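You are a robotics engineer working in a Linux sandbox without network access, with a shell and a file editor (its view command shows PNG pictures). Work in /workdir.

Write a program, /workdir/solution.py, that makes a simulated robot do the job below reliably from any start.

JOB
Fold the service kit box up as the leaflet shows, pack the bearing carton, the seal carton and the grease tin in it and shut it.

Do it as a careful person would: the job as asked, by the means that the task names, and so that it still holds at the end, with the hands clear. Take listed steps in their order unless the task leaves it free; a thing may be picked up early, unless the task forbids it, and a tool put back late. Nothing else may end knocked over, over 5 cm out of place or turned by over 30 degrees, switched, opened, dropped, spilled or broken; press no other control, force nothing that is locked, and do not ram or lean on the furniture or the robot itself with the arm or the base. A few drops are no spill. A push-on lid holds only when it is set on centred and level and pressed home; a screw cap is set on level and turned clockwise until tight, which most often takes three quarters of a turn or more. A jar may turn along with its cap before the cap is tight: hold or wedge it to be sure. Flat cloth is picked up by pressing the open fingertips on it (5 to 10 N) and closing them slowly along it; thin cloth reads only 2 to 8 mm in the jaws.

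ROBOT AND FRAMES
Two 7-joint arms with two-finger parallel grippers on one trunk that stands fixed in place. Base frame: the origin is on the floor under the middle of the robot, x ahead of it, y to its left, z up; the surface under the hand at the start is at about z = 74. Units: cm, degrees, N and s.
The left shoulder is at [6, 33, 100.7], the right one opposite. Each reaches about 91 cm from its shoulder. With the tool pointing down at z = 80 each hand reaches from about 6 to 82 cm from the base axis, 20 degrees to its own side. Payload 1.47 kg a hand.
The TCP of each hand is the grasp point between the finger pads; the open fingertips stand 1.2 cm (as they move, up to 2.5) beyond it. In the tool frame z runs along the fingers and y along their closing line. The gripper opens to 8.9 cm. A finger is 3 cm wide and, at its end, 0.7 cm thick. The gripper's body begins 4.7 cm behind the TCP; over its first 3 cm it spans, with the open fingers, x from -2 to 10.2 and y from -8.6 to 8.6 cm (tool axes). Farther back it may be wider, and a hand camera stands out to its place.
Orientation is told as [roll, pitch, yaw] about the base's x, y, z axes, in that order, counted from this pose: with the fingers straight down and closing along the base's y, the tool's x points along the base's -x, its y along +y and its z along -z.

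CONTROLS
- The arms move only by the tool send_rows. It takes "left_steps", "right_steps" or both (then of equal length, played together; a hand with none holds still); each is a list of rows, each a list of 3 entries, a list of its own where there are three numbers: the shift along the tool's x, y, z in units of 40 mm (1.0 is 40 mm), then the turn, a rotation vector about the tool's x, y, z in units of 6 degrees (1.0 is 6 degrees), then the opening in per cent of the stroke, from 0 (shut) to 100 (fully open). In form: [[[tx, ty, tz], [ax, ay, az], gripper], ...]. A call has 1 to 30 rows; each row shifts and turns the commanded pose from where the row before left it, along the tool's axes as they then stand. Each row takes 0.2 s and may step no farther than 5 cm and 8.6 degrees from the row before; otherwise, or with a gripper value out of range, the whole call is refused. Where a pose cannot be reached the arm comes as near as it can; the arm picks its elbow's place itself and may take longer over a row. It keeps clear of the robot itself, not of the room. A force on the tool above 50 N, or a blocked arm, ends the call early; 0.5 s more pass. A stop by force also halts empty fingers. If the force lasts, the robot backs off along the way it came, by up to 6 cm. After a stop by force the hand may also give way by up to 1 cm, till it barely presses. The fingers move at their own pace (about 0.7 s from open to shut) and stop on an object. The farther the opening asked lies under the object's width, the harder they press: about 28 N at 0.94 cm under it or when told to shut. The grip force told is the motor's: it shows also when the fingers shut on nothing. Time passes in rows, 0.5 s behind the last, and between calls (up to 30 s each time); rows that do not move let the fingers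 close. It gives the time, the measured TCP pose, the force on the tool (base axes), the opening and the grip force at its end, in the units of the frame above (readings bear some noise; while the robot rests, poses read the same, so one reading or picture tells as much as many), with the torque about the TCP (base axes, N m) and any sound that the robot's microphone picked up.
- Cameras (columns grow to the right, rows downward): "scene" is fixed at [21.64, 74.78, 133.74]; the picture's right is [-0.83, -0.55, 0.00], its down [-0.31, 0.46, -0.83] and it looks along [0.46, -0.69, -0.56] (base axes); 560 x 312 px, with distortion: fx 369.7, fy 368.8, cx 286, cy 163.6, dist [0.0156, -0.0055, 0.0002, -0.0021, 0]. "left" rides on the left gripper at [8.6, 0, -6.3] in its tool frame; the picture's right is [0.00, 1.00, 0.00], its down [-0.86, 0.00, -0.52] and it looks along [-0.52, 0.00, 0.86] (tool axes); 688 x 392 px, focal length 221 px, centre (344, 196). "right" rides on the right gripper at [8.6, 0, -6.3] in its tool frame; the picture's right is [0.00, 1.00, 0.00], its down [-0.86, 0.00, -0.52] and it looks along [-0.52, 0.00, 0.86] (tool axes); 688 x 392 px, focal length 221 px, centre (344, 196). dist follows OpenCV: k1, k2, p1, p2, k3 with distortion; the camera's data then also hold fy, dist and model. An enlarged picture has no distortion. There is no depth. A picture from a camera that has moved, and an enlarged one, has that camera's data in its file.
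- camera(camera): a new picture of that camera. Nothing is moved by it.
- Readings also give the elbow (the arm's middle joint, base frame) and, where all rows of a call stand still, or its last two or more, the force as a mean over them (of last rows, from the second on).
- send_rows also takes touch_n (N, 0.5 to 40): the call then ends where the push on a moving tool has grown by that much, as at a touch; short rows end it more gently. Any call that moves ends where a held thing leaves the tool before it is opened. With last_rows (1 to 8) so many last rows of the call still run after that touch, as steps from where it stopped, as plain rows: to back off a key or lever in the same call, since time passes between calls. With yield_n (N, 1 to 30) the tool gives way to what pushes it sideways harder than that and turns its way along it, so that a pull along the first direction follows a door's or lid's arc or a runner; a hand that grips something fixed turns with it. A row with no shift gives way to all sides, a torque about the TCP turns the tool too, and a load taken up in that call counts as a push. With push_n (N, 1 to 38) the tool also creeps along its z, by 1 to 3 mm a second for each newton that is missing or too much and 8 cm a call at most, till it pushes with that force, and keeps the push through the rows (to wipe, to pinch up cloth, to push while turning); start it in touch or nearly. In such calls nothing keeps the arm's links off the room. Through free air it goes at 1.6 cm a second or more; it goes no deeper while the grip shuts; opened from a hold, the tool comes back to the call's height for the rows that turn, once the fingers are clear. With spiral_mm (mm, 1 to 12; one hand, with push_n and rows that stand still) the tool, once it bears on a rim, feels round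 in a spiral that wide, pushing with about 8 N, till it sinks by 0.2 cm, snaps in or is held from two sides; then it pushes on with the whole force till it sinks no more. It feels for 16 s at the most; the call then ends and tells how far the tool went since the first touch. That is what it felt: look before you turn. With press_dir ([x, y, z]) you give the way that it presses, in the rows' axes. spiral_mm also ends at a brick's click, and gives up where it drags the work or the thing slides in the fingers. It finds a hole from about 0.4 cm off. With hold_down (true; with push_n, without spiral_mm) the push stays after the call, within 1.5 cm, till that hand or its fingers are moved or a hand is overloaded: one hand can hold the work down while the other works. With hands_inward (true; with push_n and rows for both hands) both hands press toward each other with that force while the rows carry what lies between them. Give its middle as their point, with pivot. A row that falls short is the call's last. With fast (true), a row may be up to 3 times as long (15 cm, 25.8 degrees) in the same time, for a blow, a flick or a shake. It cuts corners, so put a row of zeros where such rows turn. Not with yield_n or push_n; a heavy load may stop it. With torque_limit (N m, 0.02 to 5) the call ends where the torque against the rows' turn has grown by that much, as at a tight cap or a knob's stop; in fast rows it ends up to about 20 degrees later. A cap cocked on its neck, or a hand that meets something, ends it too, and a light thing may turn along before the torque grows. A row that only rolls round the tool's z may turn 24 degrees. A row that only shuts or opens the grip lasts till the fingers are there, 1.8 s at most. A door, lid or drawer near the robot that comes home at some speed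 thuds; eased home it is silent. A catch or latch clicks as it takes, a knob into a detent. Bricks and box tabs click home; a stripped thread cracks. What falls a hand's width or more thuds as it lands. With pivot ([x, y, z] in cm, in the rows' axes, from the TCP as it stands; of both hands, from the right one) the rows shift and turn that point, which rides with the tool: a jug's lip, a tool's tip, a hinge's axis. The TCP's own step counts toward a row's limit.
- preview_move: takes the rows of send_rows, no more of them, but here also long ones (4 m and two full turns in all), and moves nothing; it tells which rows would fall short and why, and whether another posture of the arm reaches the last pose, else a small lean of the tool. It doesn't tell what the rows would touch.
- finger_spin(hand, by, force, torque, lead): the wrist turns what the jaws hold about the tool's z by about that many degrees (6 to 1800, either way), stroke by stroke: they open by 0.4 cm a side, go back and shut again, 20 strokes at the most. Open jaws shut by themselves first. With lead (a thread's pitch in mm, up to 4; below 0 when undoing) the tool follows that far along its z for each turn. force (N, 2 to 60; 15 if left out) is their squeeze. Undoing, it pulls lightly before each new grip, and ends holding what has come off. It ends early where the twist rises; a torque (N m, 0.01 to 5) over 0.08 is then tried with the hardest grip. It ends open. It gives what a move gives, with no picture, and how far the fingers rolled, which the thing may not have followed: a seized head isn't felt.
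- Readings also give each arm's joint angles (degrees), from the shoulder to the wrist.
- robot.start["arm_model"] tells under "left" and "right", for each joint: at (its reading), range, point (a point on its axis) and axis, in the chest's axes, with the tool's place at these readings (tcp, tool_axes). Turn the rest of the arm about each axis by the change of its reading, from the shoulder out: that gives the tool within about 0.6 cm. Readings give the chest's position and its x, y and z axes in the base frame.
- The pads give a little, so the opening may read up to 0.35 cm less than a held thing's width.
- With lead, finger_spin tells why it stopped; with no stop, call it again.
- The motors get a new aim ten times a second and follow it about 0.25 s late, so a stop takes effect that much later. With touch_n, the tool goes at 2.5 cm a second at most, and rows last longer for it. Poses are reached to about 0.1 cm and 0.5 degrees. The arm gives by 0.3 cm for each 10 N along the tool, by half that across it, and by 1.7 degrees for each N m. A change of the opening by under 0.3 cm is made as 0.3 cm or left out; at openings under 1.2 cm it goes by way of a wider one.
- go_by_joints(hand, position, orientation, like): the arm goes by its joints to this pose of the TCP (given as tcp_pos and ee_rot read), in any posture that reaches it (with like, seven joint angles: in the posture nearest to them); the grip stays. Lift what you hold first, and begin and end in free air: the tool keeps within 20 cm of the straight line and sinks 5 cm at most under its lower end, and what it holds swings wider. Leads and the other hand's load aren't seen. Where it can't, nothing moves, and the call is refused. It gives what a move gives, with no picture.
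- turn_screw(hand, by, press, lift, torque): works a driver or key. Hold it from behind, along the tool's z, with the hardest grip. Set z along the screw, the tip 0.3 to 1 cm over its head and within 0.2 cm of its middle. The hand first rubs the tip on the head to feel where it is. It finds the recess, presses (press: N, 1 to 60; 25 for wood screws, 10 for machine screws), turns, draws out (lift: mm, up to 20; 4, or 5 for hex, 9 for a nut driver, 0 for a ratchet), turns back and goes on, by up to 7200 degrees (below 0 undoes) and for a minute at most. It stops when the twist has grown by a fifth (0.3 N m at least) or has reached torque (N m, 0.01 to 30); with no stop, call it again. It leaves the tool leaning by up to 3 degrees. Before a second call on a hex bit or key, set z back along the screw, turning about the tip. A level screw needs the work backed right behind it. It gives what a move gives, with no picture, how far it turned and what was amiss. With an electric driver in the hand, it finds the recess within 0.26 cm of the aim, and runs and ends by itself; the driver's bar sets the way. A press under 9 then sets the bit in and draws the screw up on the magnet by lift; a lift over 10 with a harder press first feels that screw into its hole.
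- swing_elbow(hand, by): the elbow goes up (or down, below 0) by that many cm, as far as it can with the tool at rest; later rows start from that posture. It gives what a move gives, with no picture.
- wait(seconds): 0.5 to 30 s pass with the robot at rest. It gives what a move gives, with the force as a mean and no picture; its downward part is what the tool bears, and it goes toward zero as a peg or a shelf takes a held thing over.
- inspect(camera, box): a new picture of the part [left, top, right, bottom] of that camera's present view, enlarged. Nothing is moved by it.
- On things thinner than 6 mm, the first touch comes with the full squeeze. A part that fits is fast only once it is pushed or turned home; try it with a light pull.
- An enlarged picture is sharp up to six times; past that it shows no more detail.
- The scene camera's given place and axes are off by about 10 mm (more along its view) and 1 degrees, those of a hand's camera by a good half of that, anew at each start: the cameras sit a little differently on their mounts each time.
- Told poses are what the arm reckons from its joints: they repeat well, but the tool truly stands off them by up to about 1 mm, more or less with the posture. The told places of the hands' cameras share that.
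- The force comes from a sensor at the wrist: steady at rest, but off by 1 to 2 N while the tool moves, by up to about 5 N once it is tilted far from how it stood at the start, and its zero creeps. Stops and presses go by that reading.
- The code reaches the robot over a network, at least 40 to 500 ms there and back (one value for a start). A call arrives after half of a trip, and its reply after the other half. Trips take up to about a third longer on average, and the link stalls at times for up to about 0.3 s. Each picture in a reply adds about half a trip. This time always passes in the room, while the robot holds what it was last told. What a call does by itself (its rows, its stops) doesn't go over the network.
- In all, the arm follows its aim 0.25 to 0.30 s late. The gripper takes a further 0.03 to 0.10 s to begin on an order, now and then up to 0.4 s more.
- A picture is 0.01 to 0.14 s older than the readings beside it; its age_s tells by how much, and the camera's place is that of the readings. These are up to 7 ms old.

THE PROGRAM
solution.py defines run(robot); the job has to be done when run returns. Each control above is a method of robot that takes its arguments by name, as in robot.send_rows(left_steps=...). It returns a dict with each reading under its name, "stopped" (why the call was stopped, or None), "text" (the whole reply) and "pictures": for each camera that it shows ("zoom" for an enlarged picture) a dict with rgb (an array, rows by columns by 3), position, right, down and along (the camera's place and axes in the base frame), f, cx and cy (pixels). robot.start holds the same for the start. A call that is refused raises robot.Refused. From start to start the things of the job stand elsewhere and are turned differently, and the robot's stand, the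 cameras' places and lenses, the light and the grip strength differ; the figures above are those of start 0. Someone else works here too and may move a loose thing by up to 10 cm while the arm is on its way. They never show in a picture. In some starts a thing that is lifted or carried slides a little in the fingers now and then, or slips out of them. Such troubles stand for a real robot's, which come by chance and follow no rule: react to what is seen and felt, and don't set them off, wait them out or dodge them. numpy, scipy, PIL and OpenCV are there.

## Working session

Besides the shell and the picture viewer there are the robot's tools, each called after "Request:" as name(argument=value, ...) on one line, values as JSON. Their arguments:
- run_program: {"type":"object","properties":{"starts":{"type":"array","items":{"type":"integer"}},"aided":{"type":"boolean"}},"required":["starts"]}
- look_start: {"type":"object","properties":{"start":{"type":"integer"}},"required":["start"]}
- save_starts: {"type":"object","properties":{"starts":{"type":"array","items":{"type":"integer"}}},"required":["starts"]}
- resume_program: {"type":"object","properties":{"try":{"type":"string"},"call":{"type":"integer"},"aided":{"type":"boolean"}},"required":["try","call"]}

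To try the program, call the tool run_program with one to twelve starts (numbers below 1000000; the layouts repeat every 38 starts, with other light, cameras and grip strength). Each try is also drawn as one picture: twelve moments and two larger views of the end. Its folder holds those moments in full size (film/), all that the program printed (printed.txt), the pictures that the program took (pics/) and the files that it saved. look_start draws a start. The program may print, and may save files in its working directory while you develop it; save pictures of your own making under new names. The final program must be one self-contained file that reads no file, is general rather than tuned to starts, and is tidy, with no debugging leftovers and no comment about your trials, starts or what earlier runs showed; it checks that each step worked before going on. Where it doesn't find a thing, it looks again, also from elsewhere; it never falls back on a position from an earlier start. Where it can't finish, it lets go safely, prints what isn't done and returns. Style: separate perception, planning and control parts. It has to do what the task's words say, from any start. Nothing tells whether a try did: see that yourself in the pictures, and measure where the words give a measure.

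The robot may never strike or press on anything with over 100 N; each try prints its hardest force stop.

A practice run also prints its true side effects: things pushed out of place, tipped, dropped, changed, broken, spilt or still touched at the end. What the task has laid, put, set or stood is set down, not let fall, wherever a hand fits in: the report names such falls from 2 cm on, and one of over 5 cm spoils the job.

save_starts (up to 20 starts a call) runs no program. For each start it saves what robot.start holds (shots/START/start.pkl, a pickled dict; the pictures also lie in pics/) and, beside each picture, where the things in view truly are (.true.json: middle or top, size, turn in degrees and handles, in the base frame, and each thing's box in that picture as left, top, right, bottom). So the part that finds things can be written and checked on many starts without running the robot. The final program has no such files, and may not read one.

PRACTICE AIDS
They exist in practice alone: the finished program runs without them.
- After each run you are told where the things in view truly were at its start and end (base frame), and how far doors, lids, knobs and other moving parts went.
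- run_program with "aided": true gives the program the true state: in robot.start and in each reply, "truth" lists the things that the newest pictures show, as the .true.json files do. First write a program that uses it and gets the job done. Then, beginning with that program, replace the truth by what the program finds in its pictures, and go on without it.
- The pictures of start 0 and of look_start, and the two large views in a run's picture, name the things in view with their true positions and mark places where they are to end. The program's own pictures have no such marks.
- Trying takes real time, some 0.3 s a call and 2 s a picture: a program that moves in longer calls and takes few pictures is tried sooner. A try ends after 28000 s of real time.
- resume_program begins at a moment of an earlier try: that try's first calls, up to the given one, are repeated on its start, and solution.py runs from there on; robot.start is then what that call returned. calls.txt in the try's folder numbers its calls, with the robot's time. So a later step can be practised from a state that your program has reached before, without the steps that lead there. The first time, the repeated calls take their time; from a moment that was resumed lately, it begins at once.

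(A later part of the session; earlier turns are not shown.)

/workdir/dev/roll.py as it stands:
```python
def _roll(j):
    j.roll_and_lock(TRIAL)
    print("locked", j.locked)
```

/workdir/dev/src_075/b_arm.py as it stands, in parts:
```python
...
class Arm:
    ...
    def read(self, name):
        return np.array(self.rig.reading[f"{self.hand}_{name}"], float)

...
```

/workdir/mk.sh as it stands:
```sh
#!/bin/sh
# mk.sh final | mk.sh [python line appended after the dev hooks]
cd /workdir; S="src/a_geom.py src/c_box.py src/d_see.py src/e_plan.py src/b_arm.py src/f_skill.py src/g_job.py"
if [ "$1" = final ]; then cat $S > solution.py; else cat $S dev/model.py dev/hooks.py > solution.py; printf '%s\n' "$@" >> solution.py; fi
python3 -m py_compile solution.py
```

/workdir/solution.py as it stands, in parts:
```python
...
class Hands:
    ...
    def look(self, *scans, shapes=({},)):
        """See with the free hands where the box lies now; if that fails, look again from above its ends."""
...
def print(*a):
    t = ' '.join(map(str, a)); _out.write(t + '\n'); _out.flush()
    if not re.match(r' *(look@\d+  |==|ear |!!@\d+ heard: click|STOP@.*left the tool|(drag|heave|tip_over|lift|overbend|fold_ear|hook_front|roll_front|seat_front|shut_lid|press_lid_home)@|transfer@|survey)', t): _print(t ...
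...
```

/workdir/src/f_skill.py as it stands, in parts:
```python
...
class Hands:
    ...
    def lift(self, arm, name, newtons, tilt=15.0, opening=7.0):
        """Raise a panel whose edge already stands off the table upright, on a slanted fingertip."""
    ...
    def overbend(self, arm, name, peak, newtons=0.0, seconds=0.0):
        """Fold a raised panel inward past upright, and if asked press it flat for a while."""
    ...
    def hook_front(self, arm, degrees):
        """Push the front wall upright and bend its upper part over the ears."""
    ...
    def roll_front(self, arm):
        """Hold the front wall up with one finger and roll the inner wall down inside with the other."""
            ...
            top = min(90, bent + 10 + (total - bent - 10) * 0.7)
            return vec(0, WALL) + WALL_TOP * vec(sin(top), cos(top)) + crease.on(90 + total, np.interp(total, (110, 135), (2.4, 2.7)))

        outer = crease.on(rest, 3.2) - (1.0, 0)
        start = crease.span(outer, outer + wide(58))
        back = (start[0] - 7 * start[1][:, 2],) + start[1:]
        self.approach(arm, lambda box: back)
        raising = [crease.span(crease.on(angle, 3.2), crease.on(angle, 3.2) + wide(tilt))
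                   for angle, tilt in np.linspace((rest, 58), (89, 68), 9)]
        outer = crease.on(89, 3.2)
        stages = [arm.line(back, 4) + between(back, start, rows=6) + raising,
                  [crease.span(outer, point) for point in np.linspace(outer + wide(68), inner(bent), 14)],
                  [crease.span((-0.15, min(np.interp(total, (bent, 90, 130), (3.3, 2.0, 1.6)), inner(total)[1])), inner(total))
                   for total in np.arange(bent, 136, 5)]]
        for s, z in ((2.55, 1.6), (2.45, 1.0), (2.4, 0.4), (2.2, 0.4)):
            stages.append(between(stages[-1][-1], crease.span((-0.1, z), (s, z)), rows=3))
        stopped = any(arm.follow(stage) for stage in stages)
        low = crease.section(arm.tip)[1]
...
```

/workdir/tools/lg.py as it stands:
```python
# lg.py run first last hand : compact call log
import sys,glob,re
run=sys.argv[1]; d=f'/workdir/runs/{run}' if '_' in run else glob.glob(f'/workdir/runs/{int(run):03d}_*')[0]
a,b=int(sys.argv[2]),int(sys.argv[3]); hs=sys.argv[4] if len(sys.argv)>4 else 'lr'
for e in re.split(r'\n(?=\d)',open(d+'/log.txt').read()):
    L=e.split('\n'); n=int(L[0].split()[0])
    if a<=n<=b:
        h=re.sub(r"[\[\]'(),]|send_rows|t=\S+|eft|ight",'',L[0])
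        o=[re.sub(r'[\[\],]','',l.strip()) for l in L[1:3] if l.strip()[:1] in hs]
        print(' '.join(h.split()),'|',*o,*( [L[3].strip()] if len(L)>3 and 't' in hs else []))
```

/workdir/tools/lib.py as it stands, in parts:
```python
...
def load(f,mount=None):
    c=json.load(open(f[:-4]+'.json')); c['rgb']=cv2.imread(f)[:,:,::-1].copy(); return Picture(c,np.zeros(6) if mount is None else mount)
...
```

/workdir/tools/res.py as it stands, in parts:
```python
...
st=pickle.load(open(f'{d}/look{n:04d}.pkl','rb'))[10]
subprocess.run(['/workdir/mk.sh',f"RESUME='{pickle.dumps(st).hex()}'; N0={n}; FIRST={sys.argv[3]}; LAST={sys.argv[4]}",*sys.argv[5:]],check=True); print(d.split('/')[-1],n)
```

Request:
resume_program(try="075_start113", call=288, aided=true)

```text
start 113: the program ran to its end; ended at 593 s after 32 calls; force stops 0; side effects: kit box is still touched; picture: runs/076_start113/film.png
truly, at the start (base frame, cm): service kit box middle [51.9, -5.7, 74.1], turned 174.0 degrees; bearing carton middle [71.8, -48.2, 74.8], turned 35.0 degrees; service kit box inside top [51.9, -5.9, 74.3], turned 174.0 degrees; seal carton middle [46.3, -42.4, 74.8], turned -93.0 degrees; grease tin middle [62.4, 18.1, 74.9], turned 37.0 degrees; service kit box lid flap middle [48.9, -34.3, 74.1], turned to 0.0 degrees (shut 90.0, open 0.0); service kit box lid middle [49.9, -25.3, 74.1], turned to 0.0 degrees (shut 90.0, open 0.0); service kit box right lid wing middle [39.8, -24.5, 74.1], turned to 0.0 degrees (shut 90.0, open 0.0); service kit box left lid wing middle [59.9, -26.6, 74.1], turned to 0.0 degrees (shut 90.0, open 0.0); service kit box right front ear middle [42.0, 5.5, 74.1], turned to 0.0 degrees (shut 90.0, open 0.0); service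 kit box right side middle [40.9, -4.6, 74.1], turned to 0.0 degrees (shut 90.0, open 0.0); service kit box front wall middle [52.9, 4.3, 74.1], turned to -0.0 degrees (shut 90.0, open 0.0); service kit box back wall middle [50.8, -15.8, 74.1], turned to -0.0 degrees (shut 90.0, open 0.0); service kit box wall top middle [53.2, 6.5, 74.1], turned to 0.0 degrees (shut 90.0, open 0.0); service kit box inner wall middle [53.4, 8.7, 74.1], turned to 0.0 degrees (shut 90.0, open 0.0); service kit box right back ear middle [39.9, -14.5, 74.1], turned to 0.0 degrees (shut 90.0, open 0.0)
truly, at the end (base frame, cm): service kit box middle [52.8, 4.7, 74.1], turned 178.0 degrees; service kit box inside top [52.8, 4.6, 74.3], turned 178.0 degrees; grease tin middle [61.9, 36.0, 74.9], turned 37.0 degrees; service kit box back wall middle [52.4, -5.3, 74.1], turned to 0.0 degrees (shut 90.0, open 0.0); service kit box right back ear middle [45.5, -3.0, 76.0], turned to 83.2 degrees (shut 90.0, open 0.0); service kit box left back ear middle [59.4, -3.7, 76.0], turned to 83.2 degrees (shut 90.0, open 0.0); service kit box right side middle [43.7, 5.1, 76.1], turned to 90.5 degrees (shut 90.0, open 0.0); service kit box left side middle [61.9, 4.3, 76.1], turned to 90.4 degrees (shut 90.0, open 0.0); service kit box inner wall middle [53.1, 12.2, 76.1], turned to 87.3 degrees (shut 90.0, open 0.0); service kit box wall top middle [53.1, 12.6, 77.9], turned to 91.7 degrees (shut 90.0, open 0.0); service kit box front wall middle [53.2, 12.9, 76.1], turned to 89.2 degrees (shut 90.0, open 0.0); service kit box right front ear middle [46.4, 12.8, 76.0], turned to 89.5 degrees (shut 90.0, open 0.0); service kit box left front ear middle [59.9, 12.3, 76.0], turned to 89.5 degrees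 (shut 90.0, open 0.0); service kit box lid middle [52.0, -14.9, 74.1], turned to -0.0 degrees (shut 90.0, open 0.0); service kit box right lid wing middle [41.8, -14.7, 74.2], turned to 1.4 degrees (shut 90.0, open 0.0); service kit box left lid wing middle [62.1, -15.6, 74.2], turned to 1.3 degrees (shut 90.0, open 0.0)
truly, parts that move: service kit box lid flap turns from 90 (shut) to 0 (open) degrees: 0 at the start, 0 to 0 on the way, 0 at the end; service kit box lid turns from 90 (shut) to 0 (open) degrees: 0 at the start, 0 to 1 on the way, -0 at the end; service kit box right lid wing turns from 90 (shut) to 0 (open) degrees: 0 at the start, 0 to 3 on the way, 1.4 at the end; service kit box left lid wing turns from 90 (shut) to 0 (open) degrees: 0 at the start, 0 to 4.2 on the way, 1.3 at the end; service kit box right front ear turns from 90 (shut) to 0 (open) degrees: 0 at the start, -78.9 to 158.2 on the way, 89.5 at the end; service kit box right side turns from 90 (shut) to 0 (open) degrees: 0 at the start, 0 to 160.7 on the way, 90.5 at the end; service kit box front wall turns from 90 (shut) to 0 (open) degrees: -0 at the start, -0 to 90.7 on the way, 89.2 at the end; service kit box back wall turns from 90 (shut) to 0 (open) degrees: -0 at the start, -1 to 12.7 on the way, 0 at the end
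locked True
The box is folded, packed and shut.
end fS=90 nS=90 fFE=90 nFE=90 fBE=83 nBE=83 FW=89 WT=92 IW=87 cpu 1
```

```bash
cd /workdir; python3 tools/roll.py 076_start113 0 15; cat > tools/mres.py <<'E'
# mres.py FIRST LAST run:look[:python] ... -- [more lines]: build solution.py to resume at any of these looks
import sys,pickle,subprocess
a=sys.argv[3:]; i=a.index('--') if '--' in a else len(a); items=[]
for x in a[:i]:
    run,n,*code=x.split(':',2); st=pickle.load(open(f'/workdir/runs/{run}/look{int(n):04d}.pkl','rb'))[10]
    items.append((pickle.dumps(st).hex(),int(n),code[0] if code else '',[float(v) for h in ('left','right') for v in st['arms'][h][0][0]]))
pick=f'''_ITEMS={items!r}
_run2=run
def run(robot):
    global RESUME,N0
    RESUME,N0,code,_=min(_ITEMS,key=lambda it:np.abs(np.r_[robot.start["left_tcp_pos"],robot.start["right_tcp_pos"]]-it[3]).sum()+abs(it[1]-0)*0)
    exec(code,globals()); print("picked",N0); _run2(robot)
FIRST={sys.argv[1]}; LAST={sys.argv[2]}'''
subprocess.run(['/workdir/mk.sh',*a[i+1:],pick],check=True); print([(it[1],[round(v,1) for v in it[3]]) for it in items])
E
python3 tools/mres.py 9 9 075_start89:314:TRIAL=0 075_start113:331:TRIAL=1 075_start89:471:TRIAL=1 -- "$(cat dev/roll.py)" "SETUP=_roll"
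```

```text
291 rows 19 tilt 68 w 8.68 out [-0.52  3.35] in [ 2.77 11.38] Fs -4.9 Fz 0.7 82 38 0
292 rows 14 tilt 68 w 3.73 out [-0.38  3.4 ] in [1.03 6.86] Fs -4.8 Fz 2.1 85 38 0
293 rows 23 tilt 11 w 2.97 out [-0.23  1.91] in [2.68 2.49] Fs -2.8 Fz 8.9 88 98 28
294 rows 3 tilt 0 w 2.87 out [-0.23  1.67] in [2.64 1.67] Fs -0.9 Fz 2.6 88 98 42
295 rows 1 tilt 0 w 2.87 out [-0.23  1.68] in [2.64 1.68] Fs -0.7 Fz 1.5 88 97 42
296 rows 3 tilt 0 w 2.61 out [-0.21  1.22] in [2.4  1.24] Fs -1.1 Fz 4.8 89 97 50
297 rows 3 tilt 0 w 2.61 out [-0.17  0.68] in [2.44 0.7 ] Fs 0.1 Fz 4.8 89 98 54
298 rows 3 tilt 0 w 2.48 out [-0.2  0.6] in [2.28 0.61] Fs 0.3 Fz 3.2 89 98 57
299 rows 3 tilt 0 w 2.41 out [-0.22  0.61] in [2.19 0.63] Fs 2.7 Fz -2.8 88 97 59
300 rows 3 tilt 0 w 2.24 out [-0.24  0.62] in [2.   0.64] Fs 3.9 Fz -5.8 88 90 69
301 rows 3 tilt 1 w 1.65 out [-0.21  0.66] in [1.44 0.67] Fs 3.2 Fz -6.0 88 76 92
302 rows 3 tilt 0 w 0.96 out [-0.17  0.89] in [0.79 0.89] Fs 0.9 Fz -3.2 90 76 104
303 rows 3 tilt 0 w 0.96 out [-0.19  0.95] in [0.77 0.95] Fs 3.8 Fz -4.2 90 76 104
304 rows 6 tilt 0 w 3.96 out [-1.55  0.67] in [2.41 0.68] Fs -0.4 Fz -0.2 89 78 100
305 rows 2 tilt 0 w 3.96 out [-1.49  6.75] in [2.47 6.76] Fs -0.4 Fz -0.5 89 79 100
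[(314, [52.2, 16.9, 89.0, 51.6, 2.0, 75.0]), (331, [52.9, 24.6, 94.0, 52.8, 1.1, 86.0]), (471, [52.3, 25.9, 94.0, 52.4, 2.4, 86.0])]
```

```bash
cd /workdir; sed -i 's/np.linspace((rest, 58), (89, 68), 9)/np.linspace((rest, 58), (91, 68), 9)/; s/outer = crease.on(89, 3.2)/outer = crease.on(91, 3.2)/' src/f_skill.py; python3 tools/mres.py 9 9 075_start89:314:TRIAL=0 075_start113:331:TRIAL=1 075_start89:471:TRIAL=1 -- "$(cat dev/roll.py)" "SETUP=_roll"
```

```text
[(314, [52.2, 16.9, 89.0, 51.6, 2.0, 75.0]), (331, [52.9, 24.6, 94.0, 52.8, 1.1, 86.0]), (471, [52.3, 25.9, 94.0, 52.4, 2.4, 86.0])]
```

Request:
resume_program(try="075_start89", call=314, aided=true)

```text
start 89: the program ran to its end; ended at 653 s after 34 calls; force stops 0; side effects: kit box is still touched; picture: runs/077_start89/film.png
truly, at the start (base frame, cm): service kit box middle [52.0, 4.1, 74.1], turned -160.0 degrees; bearing carton middle [74.5, -26.9, 74.8], turned -159.0 degrees; service kit box inside top [52.1, 3.9, 74.3], turned -160.0 degrees; seal carton middle [54.2, -39.5, 74.8], turned 130.0 degrees; grease tin middle [67.9, 38.0, 74.9], turned -82.0 degrees; service kit box inner wall middle [47.0, 17.7, 74.1], turned to 0.0 degrees (shut 90.0, open 0.0); service kit box wall top middle [47.7, 15.6, 74.1], turned to 0.0 degrees (shut 90.0, open 0.0); service kit box front wall middle [48.5, 13.5, 74.1], turned to -0.0 degrees (shut 90.0, open 0.0); service kit box right lid wing middle [49.5, -18.1, 74.1], turned to 0.0 degrees (shut 90.0, open 0.0); service kit box right front ear middle [38.1, 9.7, 74.1], turned to 0.0 degrees (shut 90.0, open 0.0); service kit box right back ear middle [45.2, -9.2, 74.1], turned to 0.0 degrees (shut 90.0, open 0.0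); service kit box left front ear middle [58.8, 17.4, 74.1], turned to 0.0 degrees (shut 90.0, open 0.0); service kit box lid middle [58.9, -14.3, 74.1], turned to 0.0 degrees (shut 90.0, open 0.0); service kit box right side middle [41.7, 0.2, 74.1], turned to 0.0 degrees (shut 90.0, open 0.0); service kit box back wall middle [55.5, -5.4, 74.1], turned to -0.0 degrees (shut 90.0, open 0.0); service kit box lid flap middle [62.1, -22.9, 74.1], turned to 0.0 degrees (shut 90.0, open 0.0)
truly, at the end (base frame, cm): service kit box middle [52.2, 5.9, 74.1], turned -178.0 degrees; bearing carton middle [74.5, -26.9, 74.8], turned -159.0 degrees; service kit box inside top [52.2, 5.8, 74.3], turned -178.0 degrees; seal carton middle [54.2, -39.5, 74.8], turned 130.0 degrees; service kit box back wall middle [52.5, -4.1, 74.1], turned to 0.0 degrees (shut 90.0, open 0.0); service kit box left back ear middle [59.4, -1.9, 76.0], turned to 82.7 degrees (shut 90.0, open 0.0); service kit box right back ear middle [45.5, -2.4, 76.0], turned to 82.3 degrees (shut 90.0, open 0.0); service kit box left side middle [61.3, 6.2, 76.1], turned to 90.3 degrees (shut 90.0, open 0.0); service kit box right side middle [43.1, 5.6, 76.1], turned to 90.3 degrees (shut 90.0, open 0.0); service kit box inner wall middle [51.9, 13.4, 76.0], turned to 85.2 degrees (shut 90.0, open 0.0); service kit box wall top middle [51.9, 13.8, 77.9], turned to 93.7 degrees (shut 90.0, open 0.0); service kit box front wall middle [51.9, 14.1, 76.1], turned to 89.2 degrees (shut 90.0, open 0.0); service kit box left front ear middle [58.7, 14.0, 76.0], turned to 89.5 degrees (shut 90.0, open 0.0); service kit box right front ear middle [45.1, 13.5, 76.0], turned to 89.5 degrees (shut 90.0, open 0.0); service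 kit box lid middle [52.9, -13.7, 74.2], turned to -0.0 degrees (shut 90.0, open 0.0); service kit box left lid wing middle [63.0, -13.6, 74.2], turned to 1.3 degrees (shut 90.0, open 0.0)
truly, parts that move: service kit box inner wall turns from 90 (shut) to 0 (open) degrees: 0 at the start, -1.3 to 108.4 on the way, 85.2 at the end; service kit box wall top turns from 90 (shut) to 0 (open) degrees: 0 at the start, 0 to 98.6 on the way, 93.7 at the end; service kit box front wall turns from 90 (shut) to 0 (open) degrees: -0 at the start, -0 to 90.7 on the way, 89.2 at the end; service kit box right lid wing turns from 90 (shut) to 0 (open) degrees: 0 at the start, 0 to 2.9 on the way, 1.4 at the end; service kit box right front ear turns from 90 (shut) to 0 (open) degrees: 0 at the start, -78.9 to 157.3 on the way, 89.5 at the end; service kit box right back ear turns from 90 (shut) to 0 (open) degrees: 0 at the start, -78.9 to 159.2 on the way, 82.3 at the end; service kit box left front ear turns from 90 (shut) to 0 (open) degrees: 0 at the start, -78.9 to 156.3 on the way, 89.5 at the end; service kit box lid turns from 90 (shut) to 0 (open) degrees: 0 at the start, 0 to 1 on the way, -0 at the end
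picked 314
locked True
The box is folded, packed and shut.
end fS=90 nS=90 fFE=90 nFE=90 fBE=83 nBE=82 FW=89 WT=94 IW=85 cpu 1
```

Request:
resume_program(try="075_start113", call=331, aided=true)

```text
start 113: the program crashed; ended at 649 s after 29 calls; force stops 0; side effects: kit box is still touched; picture: runs/078_start113/film.png
truly, at the start (base frame, cm): service kit box middle [51.9, -5.7, 74.1], turned 174.0 degrees; bearing carton middle [71.8, -48.2, 74.8], turned 35.0 degrees; service kit box inside top [51.9, -5.9, 74.3], turned 174.0 degrees; seal carton middle [46.3, -42.4, 74.8], turned -93.0 degrees; grease tin middle [62.4, 18.1, 74.9], turned 37.0 degrees; service kit box lid flap middle [48.9, -34.3, 74.1], turned to 0.0 degrees (shut 90.0, open 0.0); service kit box lid middle [49.9, -25.3, 74.1], turned to 0.0 degrees (shut 90.0, open 0.0); service kit box right lid wing middle [39.8, -24.5, 74.1], turned to 0.0 degrees (shut 90.0, open 0.0); service kit box left lid wing middle [59.9, -26.6, 74.1], turned to 0.0 degrees (shut 90.0, open 0.0); service kit box right front ear middle [42.0, 5.5, 74.1], turned to 0.0 degrees (shut 90.0, open 0.0); service kit box right side middle [40.9, -4.6, 74.1], turned to 0.0 degrees (shut 90.0, open 0.0); service kit box front wall middle [52.9, 4.3, 74.1], turned to -0.0 degrees (shut 90.0, open 0.0); service kit box back wall middle [50.8, -15.8, 74.1], turned to -0.0 degrees (shut 90.0, open 0.0); service kit box wall top middle [53.2, 6.5, 74.1], turned to 0.0 degrees (shut 90.0, open 0.0); service kit box inner wall middle [53.4, 8.7, 74.1], turned to 0.0 degrees (shut 90.0, open 0.0); service kit box right back ear middle [39.9, -14.5, 74.1], turned to 0.0 degrees (shut 90.0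, open 0.0)
truly, at the end (base frame, cm): service kit box middle [53.0, 4.7, 74.1], turned 177.0 degrees; service kit box inside top [52.9, 4.5, 74.3], turned 177.0 degrees; grease tin middle [61.9, 36.0, 74.9], turned 37.0 degrees; service kit box back wall middle [52.4, -5.4, 74.1], turned to 0.0 degrees (shut 90.0, open 0.0); service kit box left back ear middle [59.4, -3.8, 75.9], turned to 83.2 degrees (shut 90.0, open 0.0); service kit box right back ear middle [45.6, -3.0, 76.0], turned to 83.2 degrees (shut 90.0, open 0.0); service kit box left side middle [62.0, 4.2, 76.1], turned to 92.4 degrees (shut 90.0, open 0.0); service kit box right side middle [43.9, 5.1, 76.1], turned to 91.0 degrees (shut 90.0, open 0.0); service kit box inner wall middle [53.4, 13.4, 78.3], turned to 62.0 degrees (shut 90.0, open 0.0); service kit box wall top middle [53.5, 15.2, 77.4], turned to 50.7 degrees (shut 90.0, open 0.0); service kit box front wall middle [53.5, 14.0, 75.6], turned to 49.5 degrees (shut 90.0, open 0.0); service kit box left front ear middle [60.1, 12.2, 75.9], turned to 88.2 degrees (shut 90.0, open 0.0); service kit box right front ear middle [46.6, 12.9, 76.0], turned to 87.4 degrees (shut 90.0, open 0.0); service kit box lid middle [51.9, -14.9, 74.1], turned to -0.0 degrees (shut 90.0, open 0.0); service kit box right lid wing middle [41.8, -14.7, 74.2], turned to 1.3 degrees (shut 90.0, open 0.0); service kit box left lid wing middle [62.0, -15.7, 74.2], turned to 1.3 degrees (shut 90.0, open 0.0)
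truly, parts that move: service kit box lid flap turns from 90 (shut) to 0 (open) degrees: 0 at the start, 0 to 0 on the way, 0 at the end; service kit box lid turns from 90 (shut) to 0 (open) degrees: 0 at the start, 0 to 0 on the way, -0 at the end; service kit box right lid wing turns from 90 (shut) to 0 (open) degrees: 0 at the start, 0 to 1.4 on the way, 1.3 at the end; service kit box left lid wing turns from 90 (shut) to 0 (open) degrees: 0 at the start, 0 to 1.3 on the way, 1.3 at the end; service kit box right front ear turns from 90 (shut) to 0 (open) degrees: 0 at the start, 0 to 100.1 on the way, 87.4 at the end; service kit box right side turns from 90 (shut) to 0 (open) degrees: 0 at the start, 0 to 92.4 on the way, 91 at the end; service kit box front wall turns from 90 (shut) to 0 (open) degrees: -0 at the start, -0 to 91.1 on the way, 49.5 at the end; service kit box back wall turns from 90 (shut) to 0 (open) degrees: -0 at the start, -0 to -0 on the way, 0 at the end
picked 331
spread@342 fS  | fS=92 
spread@345 nS  | nS=78 
Traceback (most recent call last):
  File "solution.py", line 2022, in run
    exec(code,globals()); print("picked",N0); _run2(robot)
                                              ~~~~~^^^^^^^
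  File "solution.py", line 2011, in run
    _run(_Spy(robot)); print('end', _state(), 'cpu', round(_time.process_time()))
    ~~~~^^^^^^^^^^^^^
  File "solution.py", line 1893, in run
    job = Job(robot)
  File "solution.py", line 1999, in init
    SETUP(j)
    ~~~~~^^^
  File "solution.py", line 2014, in _roll
    j.roll_and_lock(TRIAL)
    ~~~~~~~~~~~~~~~^^^^^^^
  File "solution.py", line 1838, in roll_and_lock
    raise Trouble("it is not locked yet")
<run_path>.Trouble: it is not locked yet
```

Request:
resume_program(try="075_start89", call=471, aided=true)

```text
start 89: the program ran to its end; ended at 908 s after 29 calls; force stops 0; side effects: kit box is still touched; picture: runs/079_start89/film.png
truly, at the start (base frame, cm): service kit box middle [52.0, 4.1, 74.1], turned -160.0 degrees; bearing carton middle [74.5, -26.9, 74.8], turned -159.0 degrees; service kit box inside top [52.1, 3.9, 74.3], turned -160.0 degrees; seal carton middle [54.2, -39.5, 74.8], turned 130.0 degrees; grease tin middle [67.9, 38.0, 74.9], turned -82.0 degrees; service kit box inner wall middle [47.0, 17.7, 74.1], turned to 0.0 degrees (shut 90.0, open 0.0); service kit box wall top middle [47.7, 15.6, 74.1], turned to 0.0 degrees (shut 90.0, open 0.0); service kit box front wall middle [48.5, 13.5, 74.1], turned to -0.0 degrees (shut 90.0, open 0.0); service kit box right lid wing middle [49.5, -18.1, 74.1], turned to 0.0 degrees (shut 90.0, open 0.0); service kit box right front ear middle [38.1, 9.7, 74.1], turned to 0.0 degrees (shut 90.0, open 0.0); service kit box right back ear middle [45.2, -9.2, 74.1], turned to 0.0 degrees (shut 90.0, open 0.0); service kit box left front ear middle [58.8, 17.4, 74.1], turned to 0.0 degrees (shut 90.0, open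 0.0); service kit box lid middle [58.9, -14.3, 74.1], turned to 0.0 degrees (shut 90.0, open 0.0); service kit box right side middle [41.7, 0.2, 74.1], turned to 0.0 degrees (shut 90.0, open 0.0); service kit box back wall middle [55.5, -5.4, 74.1], turned to -0.0 degrees (shut 90.0, open 0.0); service kit box lid flap middle [62.1, -22.9, 74.1], turned to 0.0 degrees (shut 90.0, open 0.0)
truly, at the end (base frame, cm): service kit box middle [52.5, 6.0, 74.1], turned -180.0 degrees; bearing carton middle [74.5, -26.9, 74.8], turned -159.0 degrees; service kit box inside top [52.5, 5.8, 74.3], turned -180.0 degrees; seal carton middle [54.2, -39.5, 74.8], turned 130.0 degrees; service kit box back wall middle [52.6, -4.1, 74.2], turned to 0.3 degrees (shut 90.0, open 0.0); service kit box right back ear middle [45.6, -2.2, 76.0], turned to 82.2 degrees (shut 90.0, open 0.0); service kit box left back ear middle [59.6, -2.1, 76.1], turned to 82.6 degrees (shut 90.0, open 0.0); service kit box right side middle [43.4, 5.9, 76.1], turned to 92.0 degrees (shut 90.0, open 0.0); service kit box left side middle [61.7, 6.0, 76.1], turned to 89.0 degrees (shut 90.0, open 0.0); service kit box inner wall middle [52.5, 13.4, 76.1], turned to 89.2 degrees (shut 90.0, open 0.0); service kit box wall top middle [52.5, 13.8, 78.0], turned to 89.7 degrees (shut 90.0, open 0.0); service kit box front wall middle [52.5, 14.1, 76.1], turned to 89.2 degrees (shut 90.0, open 0.0); service kit box right front ear middle [45.8, 13.8, 76.0], turned to 89.5 degrees (shut 90.0, open 0.0); service kit box left front ear middle [59.3, 13.8, 76.1], turned to 89.5 degrees (shut 90.0, open 0.0); service kit box lid middle [52.6, -13.7, 74.2], turned to -0.3 degrees (shut 90.0, open 0.0); service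 kit box right lid wing middle [42.5, -14.0, 74.2], turned to 1.3 degrees (shut 90.0, open 0.0)
truly, parts that move: service kit box inner wall turns from 90 (shut) to 0 (open) degrees: 0 at the start, -1.3 to 110.4 on the way, 89.2 at the end; service kit box wall top turns from 90 (shut) to 0 (open) degrees: 0 at the start, 0 to 89.7 on the way, 89.7 at the end; service kit box front wall turns from 90 (shut) to 0 (open) degrees: -0 at the start, -0 to 90.7 on the way, 89.2 at the end; service kit box right lid wing turns from 90 (shut) to 0 (open) degrees: 0 at the start, 0 to 1.4 on the way, 1.3 at the end; service kit box right front ear turns from 90 (shut) to 0 (open) degrees: 0 at the start, 0 to 99.6 on the way, 89.5 at the end; service kit box right back ear turns from 90 (shut) to 0 (open) degrees: 0 at the start, 0 to 82.3 on the way, 82.2 at the end; service kit box left front ear turns from 90 (shut) to 0 (open) degrees: 0 at the start, 0 to 99.7 on the way, 89.5 at the end; service kit box lid turns from 90 (shut) to 0 (open) degrees: 0 at the start, -0.3 to 0 on the way, -0.3 at the end
picked 471
spread@482 fS  | fS=88 
spread@485 nS  | nS=92 
locked True
The box is folded, packed and shut.
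end fS=89 nS=92 fFE=90 nFE=90 fBE=83 nBE=82 FW=89 WT=90 IW=89 cpu 1
```

```bash
cd /workdir; python3 tools/lg.py 078_start113 337 348 l | cut -c1-200; python3 tools/roll.py 078_start113 0 14;  python3 tools/lg.py 079_start89 477 488 l | cut -c1-200; python3 tools/roll.py 077_start89 0 15
```

```text
337 r 4 | l p=52.86 24.6 94.06 r=0.2 -0.2 -90.0 F=0.5 0.0 -0.1 w=8.88 j=14 3 -4 118 0 59 100
338 r 2 push_n np.float6427.54488406568109 | l p=52.86 24.6 94.06 r=0.2 -0.2 -90.0 F=0.6 0.2 0.2 w=8.88 j=14 3 -4 118 0 59 100
340 l 2 | l p=52.88 24.62 94.01 r=0.3 -0.2 -90.0 F=0.6 -0.2 0.2 w=0.0 j=14 3 -4 118 0 58 100
341 go_by_joints l 0 | l p=60.51 7.5 86.06 r=0.1 0.3 -93.2 F=0.0 0.1 -0.3 w=0.0 j=26 31 -1 92 0 57 112
342 l 14 | l p=60.55 7.58 83.38 r=0.1 0.0 -93.1 F=0.0 0.1 -0.1 w=0.0 j=26 33 -1 93 1 53 111
343 l 2 | l p=60.57 7.6 85.99 r=0.1 0.0 -93.1 F=0.1 0.4 -0.1 w=0.0 j=26 31 -1 92 1 56 111
344 go_by_joints l 0 | l p=45.83 8.4 85.93 r=0.2 -0.1 -93.2 F=0.5 0.3 0.5 w=0.0 j=31 8 0 126 0 45 119
345 l 14 | l p=45.79 8.39 83.4 r=0.2 -0.1 -93.1 F=0.0 0.2 -0.1 w=0.0 j=31 11 0 128 0 41 119
346 l 5 | l p=53.62 16.01 88.95 r=0.1 -0.1 -93.2 F=0.4 0.1 0.1 w=0.0 j=24 12 -4 116 1 52 106
348 go_by_joints l 0 | l p=52.47 13.12 86.12 r=0.0 0.1 178.7 F=0.1 0.0 0.0 w=0.0 j=22 14 2 118 -1 48 22
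477 r 4 | l p=52.32 25.9 94.05 r=0.1 0.0 -90.0 F=0.4 0.4 0.0 w=8.89 j=17 2 -8 120 0 59 99
478 r 2 push_n np.float6427.570909050173928 | l p=52.32 25.89 94.05 r=0.1 0.0 -90.0 F=0.3 0.5 0.1 w=8.89 j=17 2 -8 120 0 59 99
480 l 2 | l p=52.32 25.94 94.03 r=0.2 0.0 -90.0 F=0.5 0.4 0.1 w=0.0 j=17 1 -8 120 0 58 99
481 go_by_joints l 0 | l p=59.73 9.07 86.07 r=-0.1 -0.1 -88.6 F=0.4 0.6 0.0 w=0.0 j=26 29 -2 96 1 55 114
482 l 14 | l p=59.72 8.98 83.36 r=-0.2 -0.1 -88.7 F=0.4 0.4 0.3 w=0.0 j=26 31 -2 97 2 52 114
483 l 2 | l p=59.68 8.97 85.99 r=-0.1 -0.1 -88.7 F=0.2 0.6 0.0 w=0.0 j=26 29 -2 96 2 55 114
484 go_by_joints l 0 | l p=45.01 8.64 85.97 r=-0.2 -0.1 -88.6 F=0.3 0.6 0.2 w=0.0 j=32 7 0 128 0 46 123
485 l 14 | l p=45.02 8.67 83.33 r=-0.1 -0.1 -88.7 F=0.7 0.3 -0.3 w=0.0 j=32 10 0 129 0 41 123
486 l 5 | l p=52.13 16.72 89.04 r=-0.1 -0.1 -88.7 F=0.3 0.1 0.3 w=0.0 j=24 9 -5 119 1 52 110
488 go_by_joints l 0 | l p=52.64 13.44 86.22 r=-0.1 -0.1 179.9 F=0.1 0.5 0.2 w=0.0 j=22 14 0 117 0 49 23
318 rows 14 tilt 64 w 3.72 out [-0.2   3.43] in [1.41 6.78] Fs -2.8 Fz 1.0 88 38 0
319 rows 21 tilt 14 w 2.99 out [-0.06  2.09] in [2.84 2.84] Fs -0.1 Fz 2.3 91 98 18
320 rows 1 tilt 14 w 2.91 out [-0.09  1.92] in [2.73 2.63] Fs -1.7 Fz 8.7 91 99 23
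321 rows 3 tilt 0 w 2.73 out [-0.13  1.83] in [2.6  1.84] Fs -0.5 Fz 7.4 91 98 39
322 rows 3 tilt 0 w 2.65 out [-0.14  1.39] in [2.51 1.4 ] Fs 1.0 Fz 0.3 90 98 47
323 rows 1 tilt 0 w 2.65 out [-0.15  1.38] in [2.5  1.39] Fs -0.2 Fz 6.2 90 98 47
324 rows 3 tilt 0 w 2.65 out [-0.16  0.78] in [2.49 0.8 ] Fs 0.8 Fz -0.1 90 98 53
325 rows 1 tilt 0 w 2.60 out [-0.14  0.74] in [2.46 0.76] Fs -0.4 Fz 5.4 90 98 53
326 rows 3 tilt 0 w 2.47 out [-0.11  0.69] in [2.36 0.7 ] Fs -0.7 Fz 5.6 90 98 56
327 rows 3 tilt 0 w 2.39 out [-0.17  0.69] in [2.22 0.71] Fs 0.8 Fz -2.8 89 97 58
328 rows 3 tilt 0 w 2.21 out [-0.19  0.73] in [2.02 0.74] Fs 2.3 Fz -6.4 88 91 68
329 rows 3 tilt 0 w 1.69 out [-0.19  0.79] in [1.5 0.8] Fs 2.5 Fz -6.8 88 77 90
330 rows 3 tilt 0 w 1.25 out [-0.18  0.81] in [1.07 0.81] Fs 2.1 Fz -5.2 89 70 104
331 rows 3 tilt 0 w 0.96 out [-0.16  0.81] in [0.8  0.81] Fs 4.2 Fz -6.9 90 72 108
332 rows 6 tilt 0 w 3.95 out [-1.44  0.76] in [2.51 0.76] Fs 0.2 Fz 0.1 89 78 100
333 rows 2 tilt 0 w 3.95 out [-1.39  6.81] in [2.56 6.81] Fs 0.3 Fz 0.2 89 79 100Traceback (most recent call last):
  File "/workdir/tools/roll.py", line 5, in <module>
    a,b=ends[nth]-int(sys.argv[3] if len(sys.argv)>3 else 12),ends[nth]
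        ~~~~^^^^^
IndexError: list index out of range
```

```bash
cd /workdir; cat runs/078_start113/dev.txt | cut -c1-150;  cat runs/079_start89/dev.txt | cut -c1-150; grep -A3 "^34[1-7] \|^35[0-9] " runs/078_start113/log.txt | grep -v "^      r\|^--" | cut -c1-140
```

```text
picked 331
  look@334  (278, 8) [-0.01 -0.04 -0.23] FW=55/51
  look@339  (149, 10) [ 0.08  0.32 -0.19] FW=58/51
spread@342 fS  | fS=92 
spread@345 nS  | nS=78 
  look@347  (96, 32) [-0.67  0.92  1.62] fS=80/92 FW=68/50
seat_front@358 3.98 | fS=92 nS=91 fFE=88 nFE=87 fBE=83 nBE=83 FW=50 WT=51 IW=62 
  look@360  (126, 19) [-0.06 -0.08  0.01] FW=45/50 WT=90/51 IW=89/62
picked 471
  look@474  (375, 7) [ 0.04  0.05 -0.11] IW=120/105
  look@479  (204, 5) [ 0.1  -0.15 -0.17] IW=122/105
spread@482 fS  | fS=88 
spread@485 nS  | nS=92 
  look@487  (186, 0) [ 0.09 -0.05 -0.2 ] FW=89/90 IW=122/105
   !!@492 heard: click, click
seat_front@498 4.06 | fS=89 nS=92 fFE=90 nFE=90 fBE=83 nBE=82 FW=89 WT=90 IW=89 
  look@500  (106, 8) [ 0.13 -0.03  0.03] FW=90/89
locked True
The box is folded, packed and shut.
end fS=89 nS=92 fFE=90 nFE=90 fBE=83 nBE=82 FW=89 WT=90 IW=89 cpu 1
341 t=620.5 go_by_joints [('left', 0)] [] 
      l p=[60.51, 7.5, 86.06] r=[0.1, 0.3, -93.2] F=[0.0, 0.1, -0.3] w=0.0 j=[26, 31, -1, 92, 0, 57, 112]
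      [52.94  4.66 -2.97] fS=92 nS=92 fFE=88 nFE=88 fBE=83 nBE=83 FW=51 WT=51 IW=62
342 t=624.8 send_rows [('left', 14)] [] 
      l p=[60.55, 7.58, 83.38] r=[0.1, 0.0, -93.1] F=[0.0, 0.1, -0.1] w=0.0 j=[26, 33, -1, 93, 1, 53, 111]
      [52.94  4.66 -2.97] fS=92 nS=92 fFE=88 nFE=88 fBE=83 nBE=83 FW=50 WT=48 IW=60
343 t=625.9 send_rows [('left', 2)] [] 
      l p=[60.57, 7.6, 85.99] r=[0.1, 0.0, -93.1] F=[0.1, 0.4, -0.1] w=0.0 j=[26, 31, -1, 92, 1, 56, 111]
      [52.94  4.66 -2.97] fS=92 nS=92 fFE=88 nFE=88 fBE=83 nBE=83 FW=50 WT=48 IW=60
344 t=627.6 go_by_joints [('left', 0)] [] 
      l p=[45.83, 8.4, 85.93] r=[0.2, -0.1, -93.2] F=[0.5, 0.3, 0.5] w=0.0 j=[31, 8, 0, 126, 0, 45, 119]
      [52.94  4.66 -2.97] fS=92 nS=92 fFE=88 nFE=88 fBE=83 nBE=83 FW=50 WT=48 IW=60
345 t=631.1 send_rows [('left', 14)] [] 
      l p=[45.79, 8.39, 83.4] r=[0.2, -0.1, -93.1] F=[0.0, 0.2, -0.1] w=0.0 j=[31, 11, 0, 128, 0, 41, 119]
      [52.94  4.66 -2.97] fS=92 nS=78 fFE=88 nFE=84 fBE=83 nBE=83 FW=50 WT=48 IW=60
346 t=632.8 send_rows [('left', 5)] [] 
      l p=[53.62, 16.01, 88.95] r=[0.1, -0.1, -93.2] F=[0.4, 0.1, 0.1] w=0.0 j=[24, 12, -4, 116, 1, 52, 106]
      [52.94  4.66 -2.97] fS=92 nS=78 fFE=88 nFE=84 fBE=83 nBE=83 FW=50 WT=48 IW=60
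350 t=638.4 send_rows [('left', 2)] [] 
      l p=[52.5, 13.08, 81.02] r=[0.1, 0.1, 178.8] F=[-2.5, 0.9, 8.1] w=0.0 j=[22, 20, 2, 120, -1, 41, 22]
      [52.94  4.66 -2.97] fS=92 nS=78 fFE=88 nFE=84 fBE=83 nBE=83 FW=50 WT=51 IW=62
351 t=639.5 send_rows [('left', 2)] [] 
      l p=[52.5, 13.06, 80.98] r=[0.2, 0.1, 178.8] F=[-3.9, 1.1, 12.0] w=0.0 j=[22, 20, 2, 120, -1, 40, 22]
      [52.94  4.66 -2.97] fS=92 nS=79 fFE=88 nFE=85 fBE=83 nBE=83 FW=50 WT=51 IW=63
352 t=640.6 send_rows [('left', 2)] [] 
      l p=[52.46, 13.05, 80.94] r=[0.2, 0.1, 178.8] F=[-5.0, 1.6, 14.2] w=0.0 j=[22, 20, 2, 120, -1, 40, 22]
      [52.94  4.66 -2.97] fS=92 nS=79 fFE=88 nFE=85 fBE=83 nBE=83 FW=50 WT=51 IW=63
353 t=641.7 send_rows [('left', 2)] [] 
      l p=[52.5, 13.0, 80.91] r=[0.2, 0.1, 178.8] F=[-6.6, 1.9, 17.7] w=0.0 j=[22, 20, 2, 120, -1, 40, 22]
      [52.94  4.66 -2.97] fS=92 nS=80 fFE=88 nFE=87 fBE=83 nBE=83 FW=51 WT=51 IW=64
354 t=642.8 send_rows [('left', 2)] [] 
      l p=[52.51, 12.99, 80.87] r=[0.3, 0.0, 178.7] F=[-9.1, 1.3, 20.1] w=0.0 j=[22, 20, 2, 120, 0, 40, 22]
      [52.94  4.66 -2.97] fS=92 nS=81 fFE=88 nFE=87 fBE=83 nBE=83 FW=51 WT=51 IW=65
355 t=643.8 send_rows [('left', 2)] [] 
      l p=[52.55, 12.95, 80.42] r=[0.3, 0.1, 178.7] F=[-7.5, 1.5, 17.0] w=0.0 j=[22, 20, 2, 120, -1, 40, 22]
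      [52.94  4.66 -2.97] fS=92 nS=91 fFE=88 nFE=88 fBE=83 nBE=83 FW=50 WT=56 IW=70
356 t=644.9 send_rows [('left', 2)] [] 
      l p=[52.55, 12.95, 80.41] r=[0.2, 0.2, 178.7] F=[-7.9, 1.8, 19.4] w=0.0 j=[22, 20, 2, 120, -1, 40, 22]
      [52.96  4.66 -2.97] fS=92 nS=91 fFE=88 nFE=88 fBE=83 nBE=83 FW=50 WT=57 IW=70
357 t=646.0 send_rows [('left', 2)] [] 
      l p=[52.55, 12.95, 80.4] r=[0.2, 0.2, 178.7] F=[-9.5, 3.0, 23.5] w=0.0 j=[22, 20, 2, 120, -1, 40, 22]
      [52.96  4.66 -2.97] fS=92 nS=91 fFE=88 nFE=88 fBE=83 nBE=83 FW=50 WT=57 IW=70
358 t=647.5 send_rows [('left', 4)] [] 
      l p=[52.47, 13.15, 85.18] r=[0.0, 0.1, 178.8] F=[0.1, 0.5, -0.2] w=0.0 j=[21, 15, 2, 118, -1, 47, 22]
      [52.96  4.66 -2.97] fS=92 nS=91 fFE=88 nFE=87 fBE=83 nBE=83 FW=50 WT=51 IW=62
359 t=649.0 send_rows [('left', 3)] [] 
      l p=[52.54, 16.63, 88.94] r=[0.0, 0.1, 178.9] F=[0.3, 0.6, 0.1] w=0.0 j=[19, 10, 0, 119, 0, 52, 18]
      [52.96  4.66 -2.97] fS=92 nS=91 fFE=88 nFE=87 fBE=83 nBE=83 FW=50 WT=51 IW=62
```

```bash
cd /workdir; for f in runs/06[457]*/dev.txt runs/07[15]*/dev.txt; do python3 - $f <<'E'
import sys,re
t=open(sys.argv[1]).read()
o=[]
for S in('fS','nS'):
    l=re.findall(r'^lift@\d+ %s.*%s=(\d+)'%(S,S),t,re.M); b=re.findall(r'^overbend@\d+ %s (\d+) (\d+) \d+ .*%s=(\d+)'%(S,S),t,re.M)
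    o.append(f"{S} {l[-1] if l else ''} "+' '.join(f"{p}/{n}>{a}" for p,n,a in b))
h=re.search(r'^hook_front.*?fS=(\d+) nS=(\d+)',t,re.M); r=re.findall(r'^roll_front.*?fS=(\d+) nS=(\d+).*?FW=(\d+)',t,re.M)
print(sys.argv[1][5:-8].ljust(13),o[0].ljust(38),o[1].ljust(38),h.groups() if h else '',' '.join(','.join(x) for x in r[:2]))
E
done | tr -d "'"
```

```text
064_start1    fS 44 150/28>96                        nS 42 150/28>96                        (90, 88) 90,90,89
064_start18   fS 41 150/28>96                        nS 43 150/28>96                        (89, 89) 90,90,89
064_start19   fS 48 150/28>96                        nS 42 150/28>96                        (90, 89) 90,90,89
064_start28   fS 43 150/28>96                        nS 43 150/28>96                        (90, 90) 90,90,89
064_start30   fS 42 150/28>96                        nS 43 150/28>96                        (90, 90) 90,90,89
064_start36   fS 42 150/28>96                        nS 44 150/28>96                        (89, 89) 90,90,89
064_start53   fS 42 150/28>96                        nS 43 150/28>96                        (90, 90) 90,90,89
064_start7    fS 43 150/28>96                        nS 43 150/28>96                         
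065_start11   fS 43 150/28>96                        nS 43 150/28>96                        (88, 89) 90,90,89
065_start12   fS 41 150/28>96                        nS 43 150/28>96                        (89, 88) 90,90,89
065_start13   fS 42 150/28>96                        nS 44 150/28>96                        (89, 89) 90,90,89
065_start14   fS 45 150/28>96                        nS 42 150/28>96                        (88, 90) 90,90,50 90,90,89
065_start17   fS 43 150/28>96                        nS 44 150/28>96                        (90, 89) 89,88,49 89,88,49
065_start2    fS 42 150/28>96                        nS 44 150/28>96                        (90, 89) 90,90,89
065_start20   fS 42 150/28>96                        nS 43 150/28>96                        (89, 89) 90,90,89
065_start3    fS 41 150/28>96                        nS 43 150/28>96                        (89, 90) 90,90,89
065_start5    fS 43 150/28>96                        nS 44 150/28>96                        (90, 90) 90,90,89
065_start6    fS 43 150/28>96                        nS 41 150/28>96                        (89, 89) 90,90,89
065_start7    fS 42 150/28>96                        nS 43 150/28>96                        (89, 89) 90,90,89
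065_start8    fS 44 150/28>96                        nS 42 150/28>96                        (90, 89) 90,90,52 90,90,89
067_start15   fS 43 150/28>96                        nS 43 150/28>96                        (89, 90) 90,90,89
067_start17   fS 46 150/28>96                        nS 44 150/28>96                        (89, 89) 90,90,89
067_start21   fS 43 150/28>96                        nS 43 150/28>96                        (89, 89) 90,90,89
067_start22   fS                                     nS                                      
067_start25   fS 46 150/28>82 150/38>97              nS 43 150/28>96                        (89, 89) 90,90,89
067_start27   fS 42 150/28>96                        nS 43 150/28>96                        (90, 89) 90,90,89
067_start31   fS 43 150/28>96                        nS 43 150/28>96                        (90, 89) 90,90,89
067_start32   fS 45 150/28>96                        nS 41 150/28>96                        (90, 89) 90,90,89
067_start34   fS 43 150/28>96                        nS 43 150/28>96                        (90, 90) 90,90,89
067_start35   fS 43 150/28>96                        nS 44 150/28>96                        (91, 91) 91,91,89
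067_start37   fS 43 150/28>96                        nS 44 150/28>96                        (90, 89) 90,90,89
067_start4    fS 43 150/28>96                        nS 43 150/28>96                        (90, 90) 90,90,89
071_start113  fS 46 150/28>96                        nS 43 150/28>96                        (89, 89) 90,90,52 90,90,52
071_start76   fS 43 150/28>96                        nS 43 150/28>96                        (90, 90) 90,90,89
071_start77   fS 42 150/28>96                        nS 42 150/28>96                        (89, 89) 90,90,89
071_start78   fS 43 150/28>96                        nS 44 150/28>96                        (90, 90) 90,90,89
071_start79   fS 43 150/28>96                        nS 44 150/28>96                        (89, 89) 90,90,89
071_start81   fS 44 150/28>96                        nS 42 150/28>96                        (90, 89) 90,90,89
071_start82   fS 42 150/28>96                        nS 42 150/28>96                        (90, 89) 90,90,52 90,90,52
071_start83   fS 43 150/28>96                        nS 42 150/28>96                        (88, 89) 90,90,89
071_start84   fS 43 150/28>96                        nS 44 150/28>96                        (89, 89) 90,90,51 90,90,54
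071_start85   fS 44 150/28>96                        nS 42 150/28>96                        (89, 89) 90,90,89
071_start91   fS 42 150/28>96                        nS 43 150/28>96                        (90, 89) 90,90,90
071_start98   fS 44 150/28>96                        nS 44 150/28>96                        (90, 90) 90,90,89
075_start113  fS 43 150/28>96                        nS 42 150/28>96                        (90, 90) 92,92,90 92,92,52
075_start84   fS 44 150/28>96                        nS 43 150/28>96                        (90, 89) 90,90,89
075_start86   fS 43 150/28>96                        nS 44 150/28>96                        (89, 88) 90,90,89
075_start87   fS 44 150/28>96                        nS 42 150/28>96                        (89, 89) 90,90,89
075_start88   fS 44 150/28>96                        nS 43 150/28>96                        (90, 90) 90,90,89
075_start89   fS 43 150/28>96                        nS 43 150/28>96                        (89, 89) 92,92,51 92,92,52
075_start90   fS 42 150/28>96                        nS 42 150/28>96                        (89, 89) 90,90,89
075_start92   fS 42 150/28>96                        nS 43 150/28>96                        (90, 90) 90,90,89
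075_start93   fS 44 150/14>67 150/28>96              nS 42 150/28>96                        (90, 89) 90,90,89
075_start94   fS 41 150/28>96                        nS 44 150/28>96                        (90, 89) 90,90,89
075_start95   fS 40 150/28>96                        nS 43 150/28>96                        (89, 89) 90,90,89
075_start96   fS 43 150/28>96                        nS 44 150/28>96                        (90, 89) 90,90,89
```

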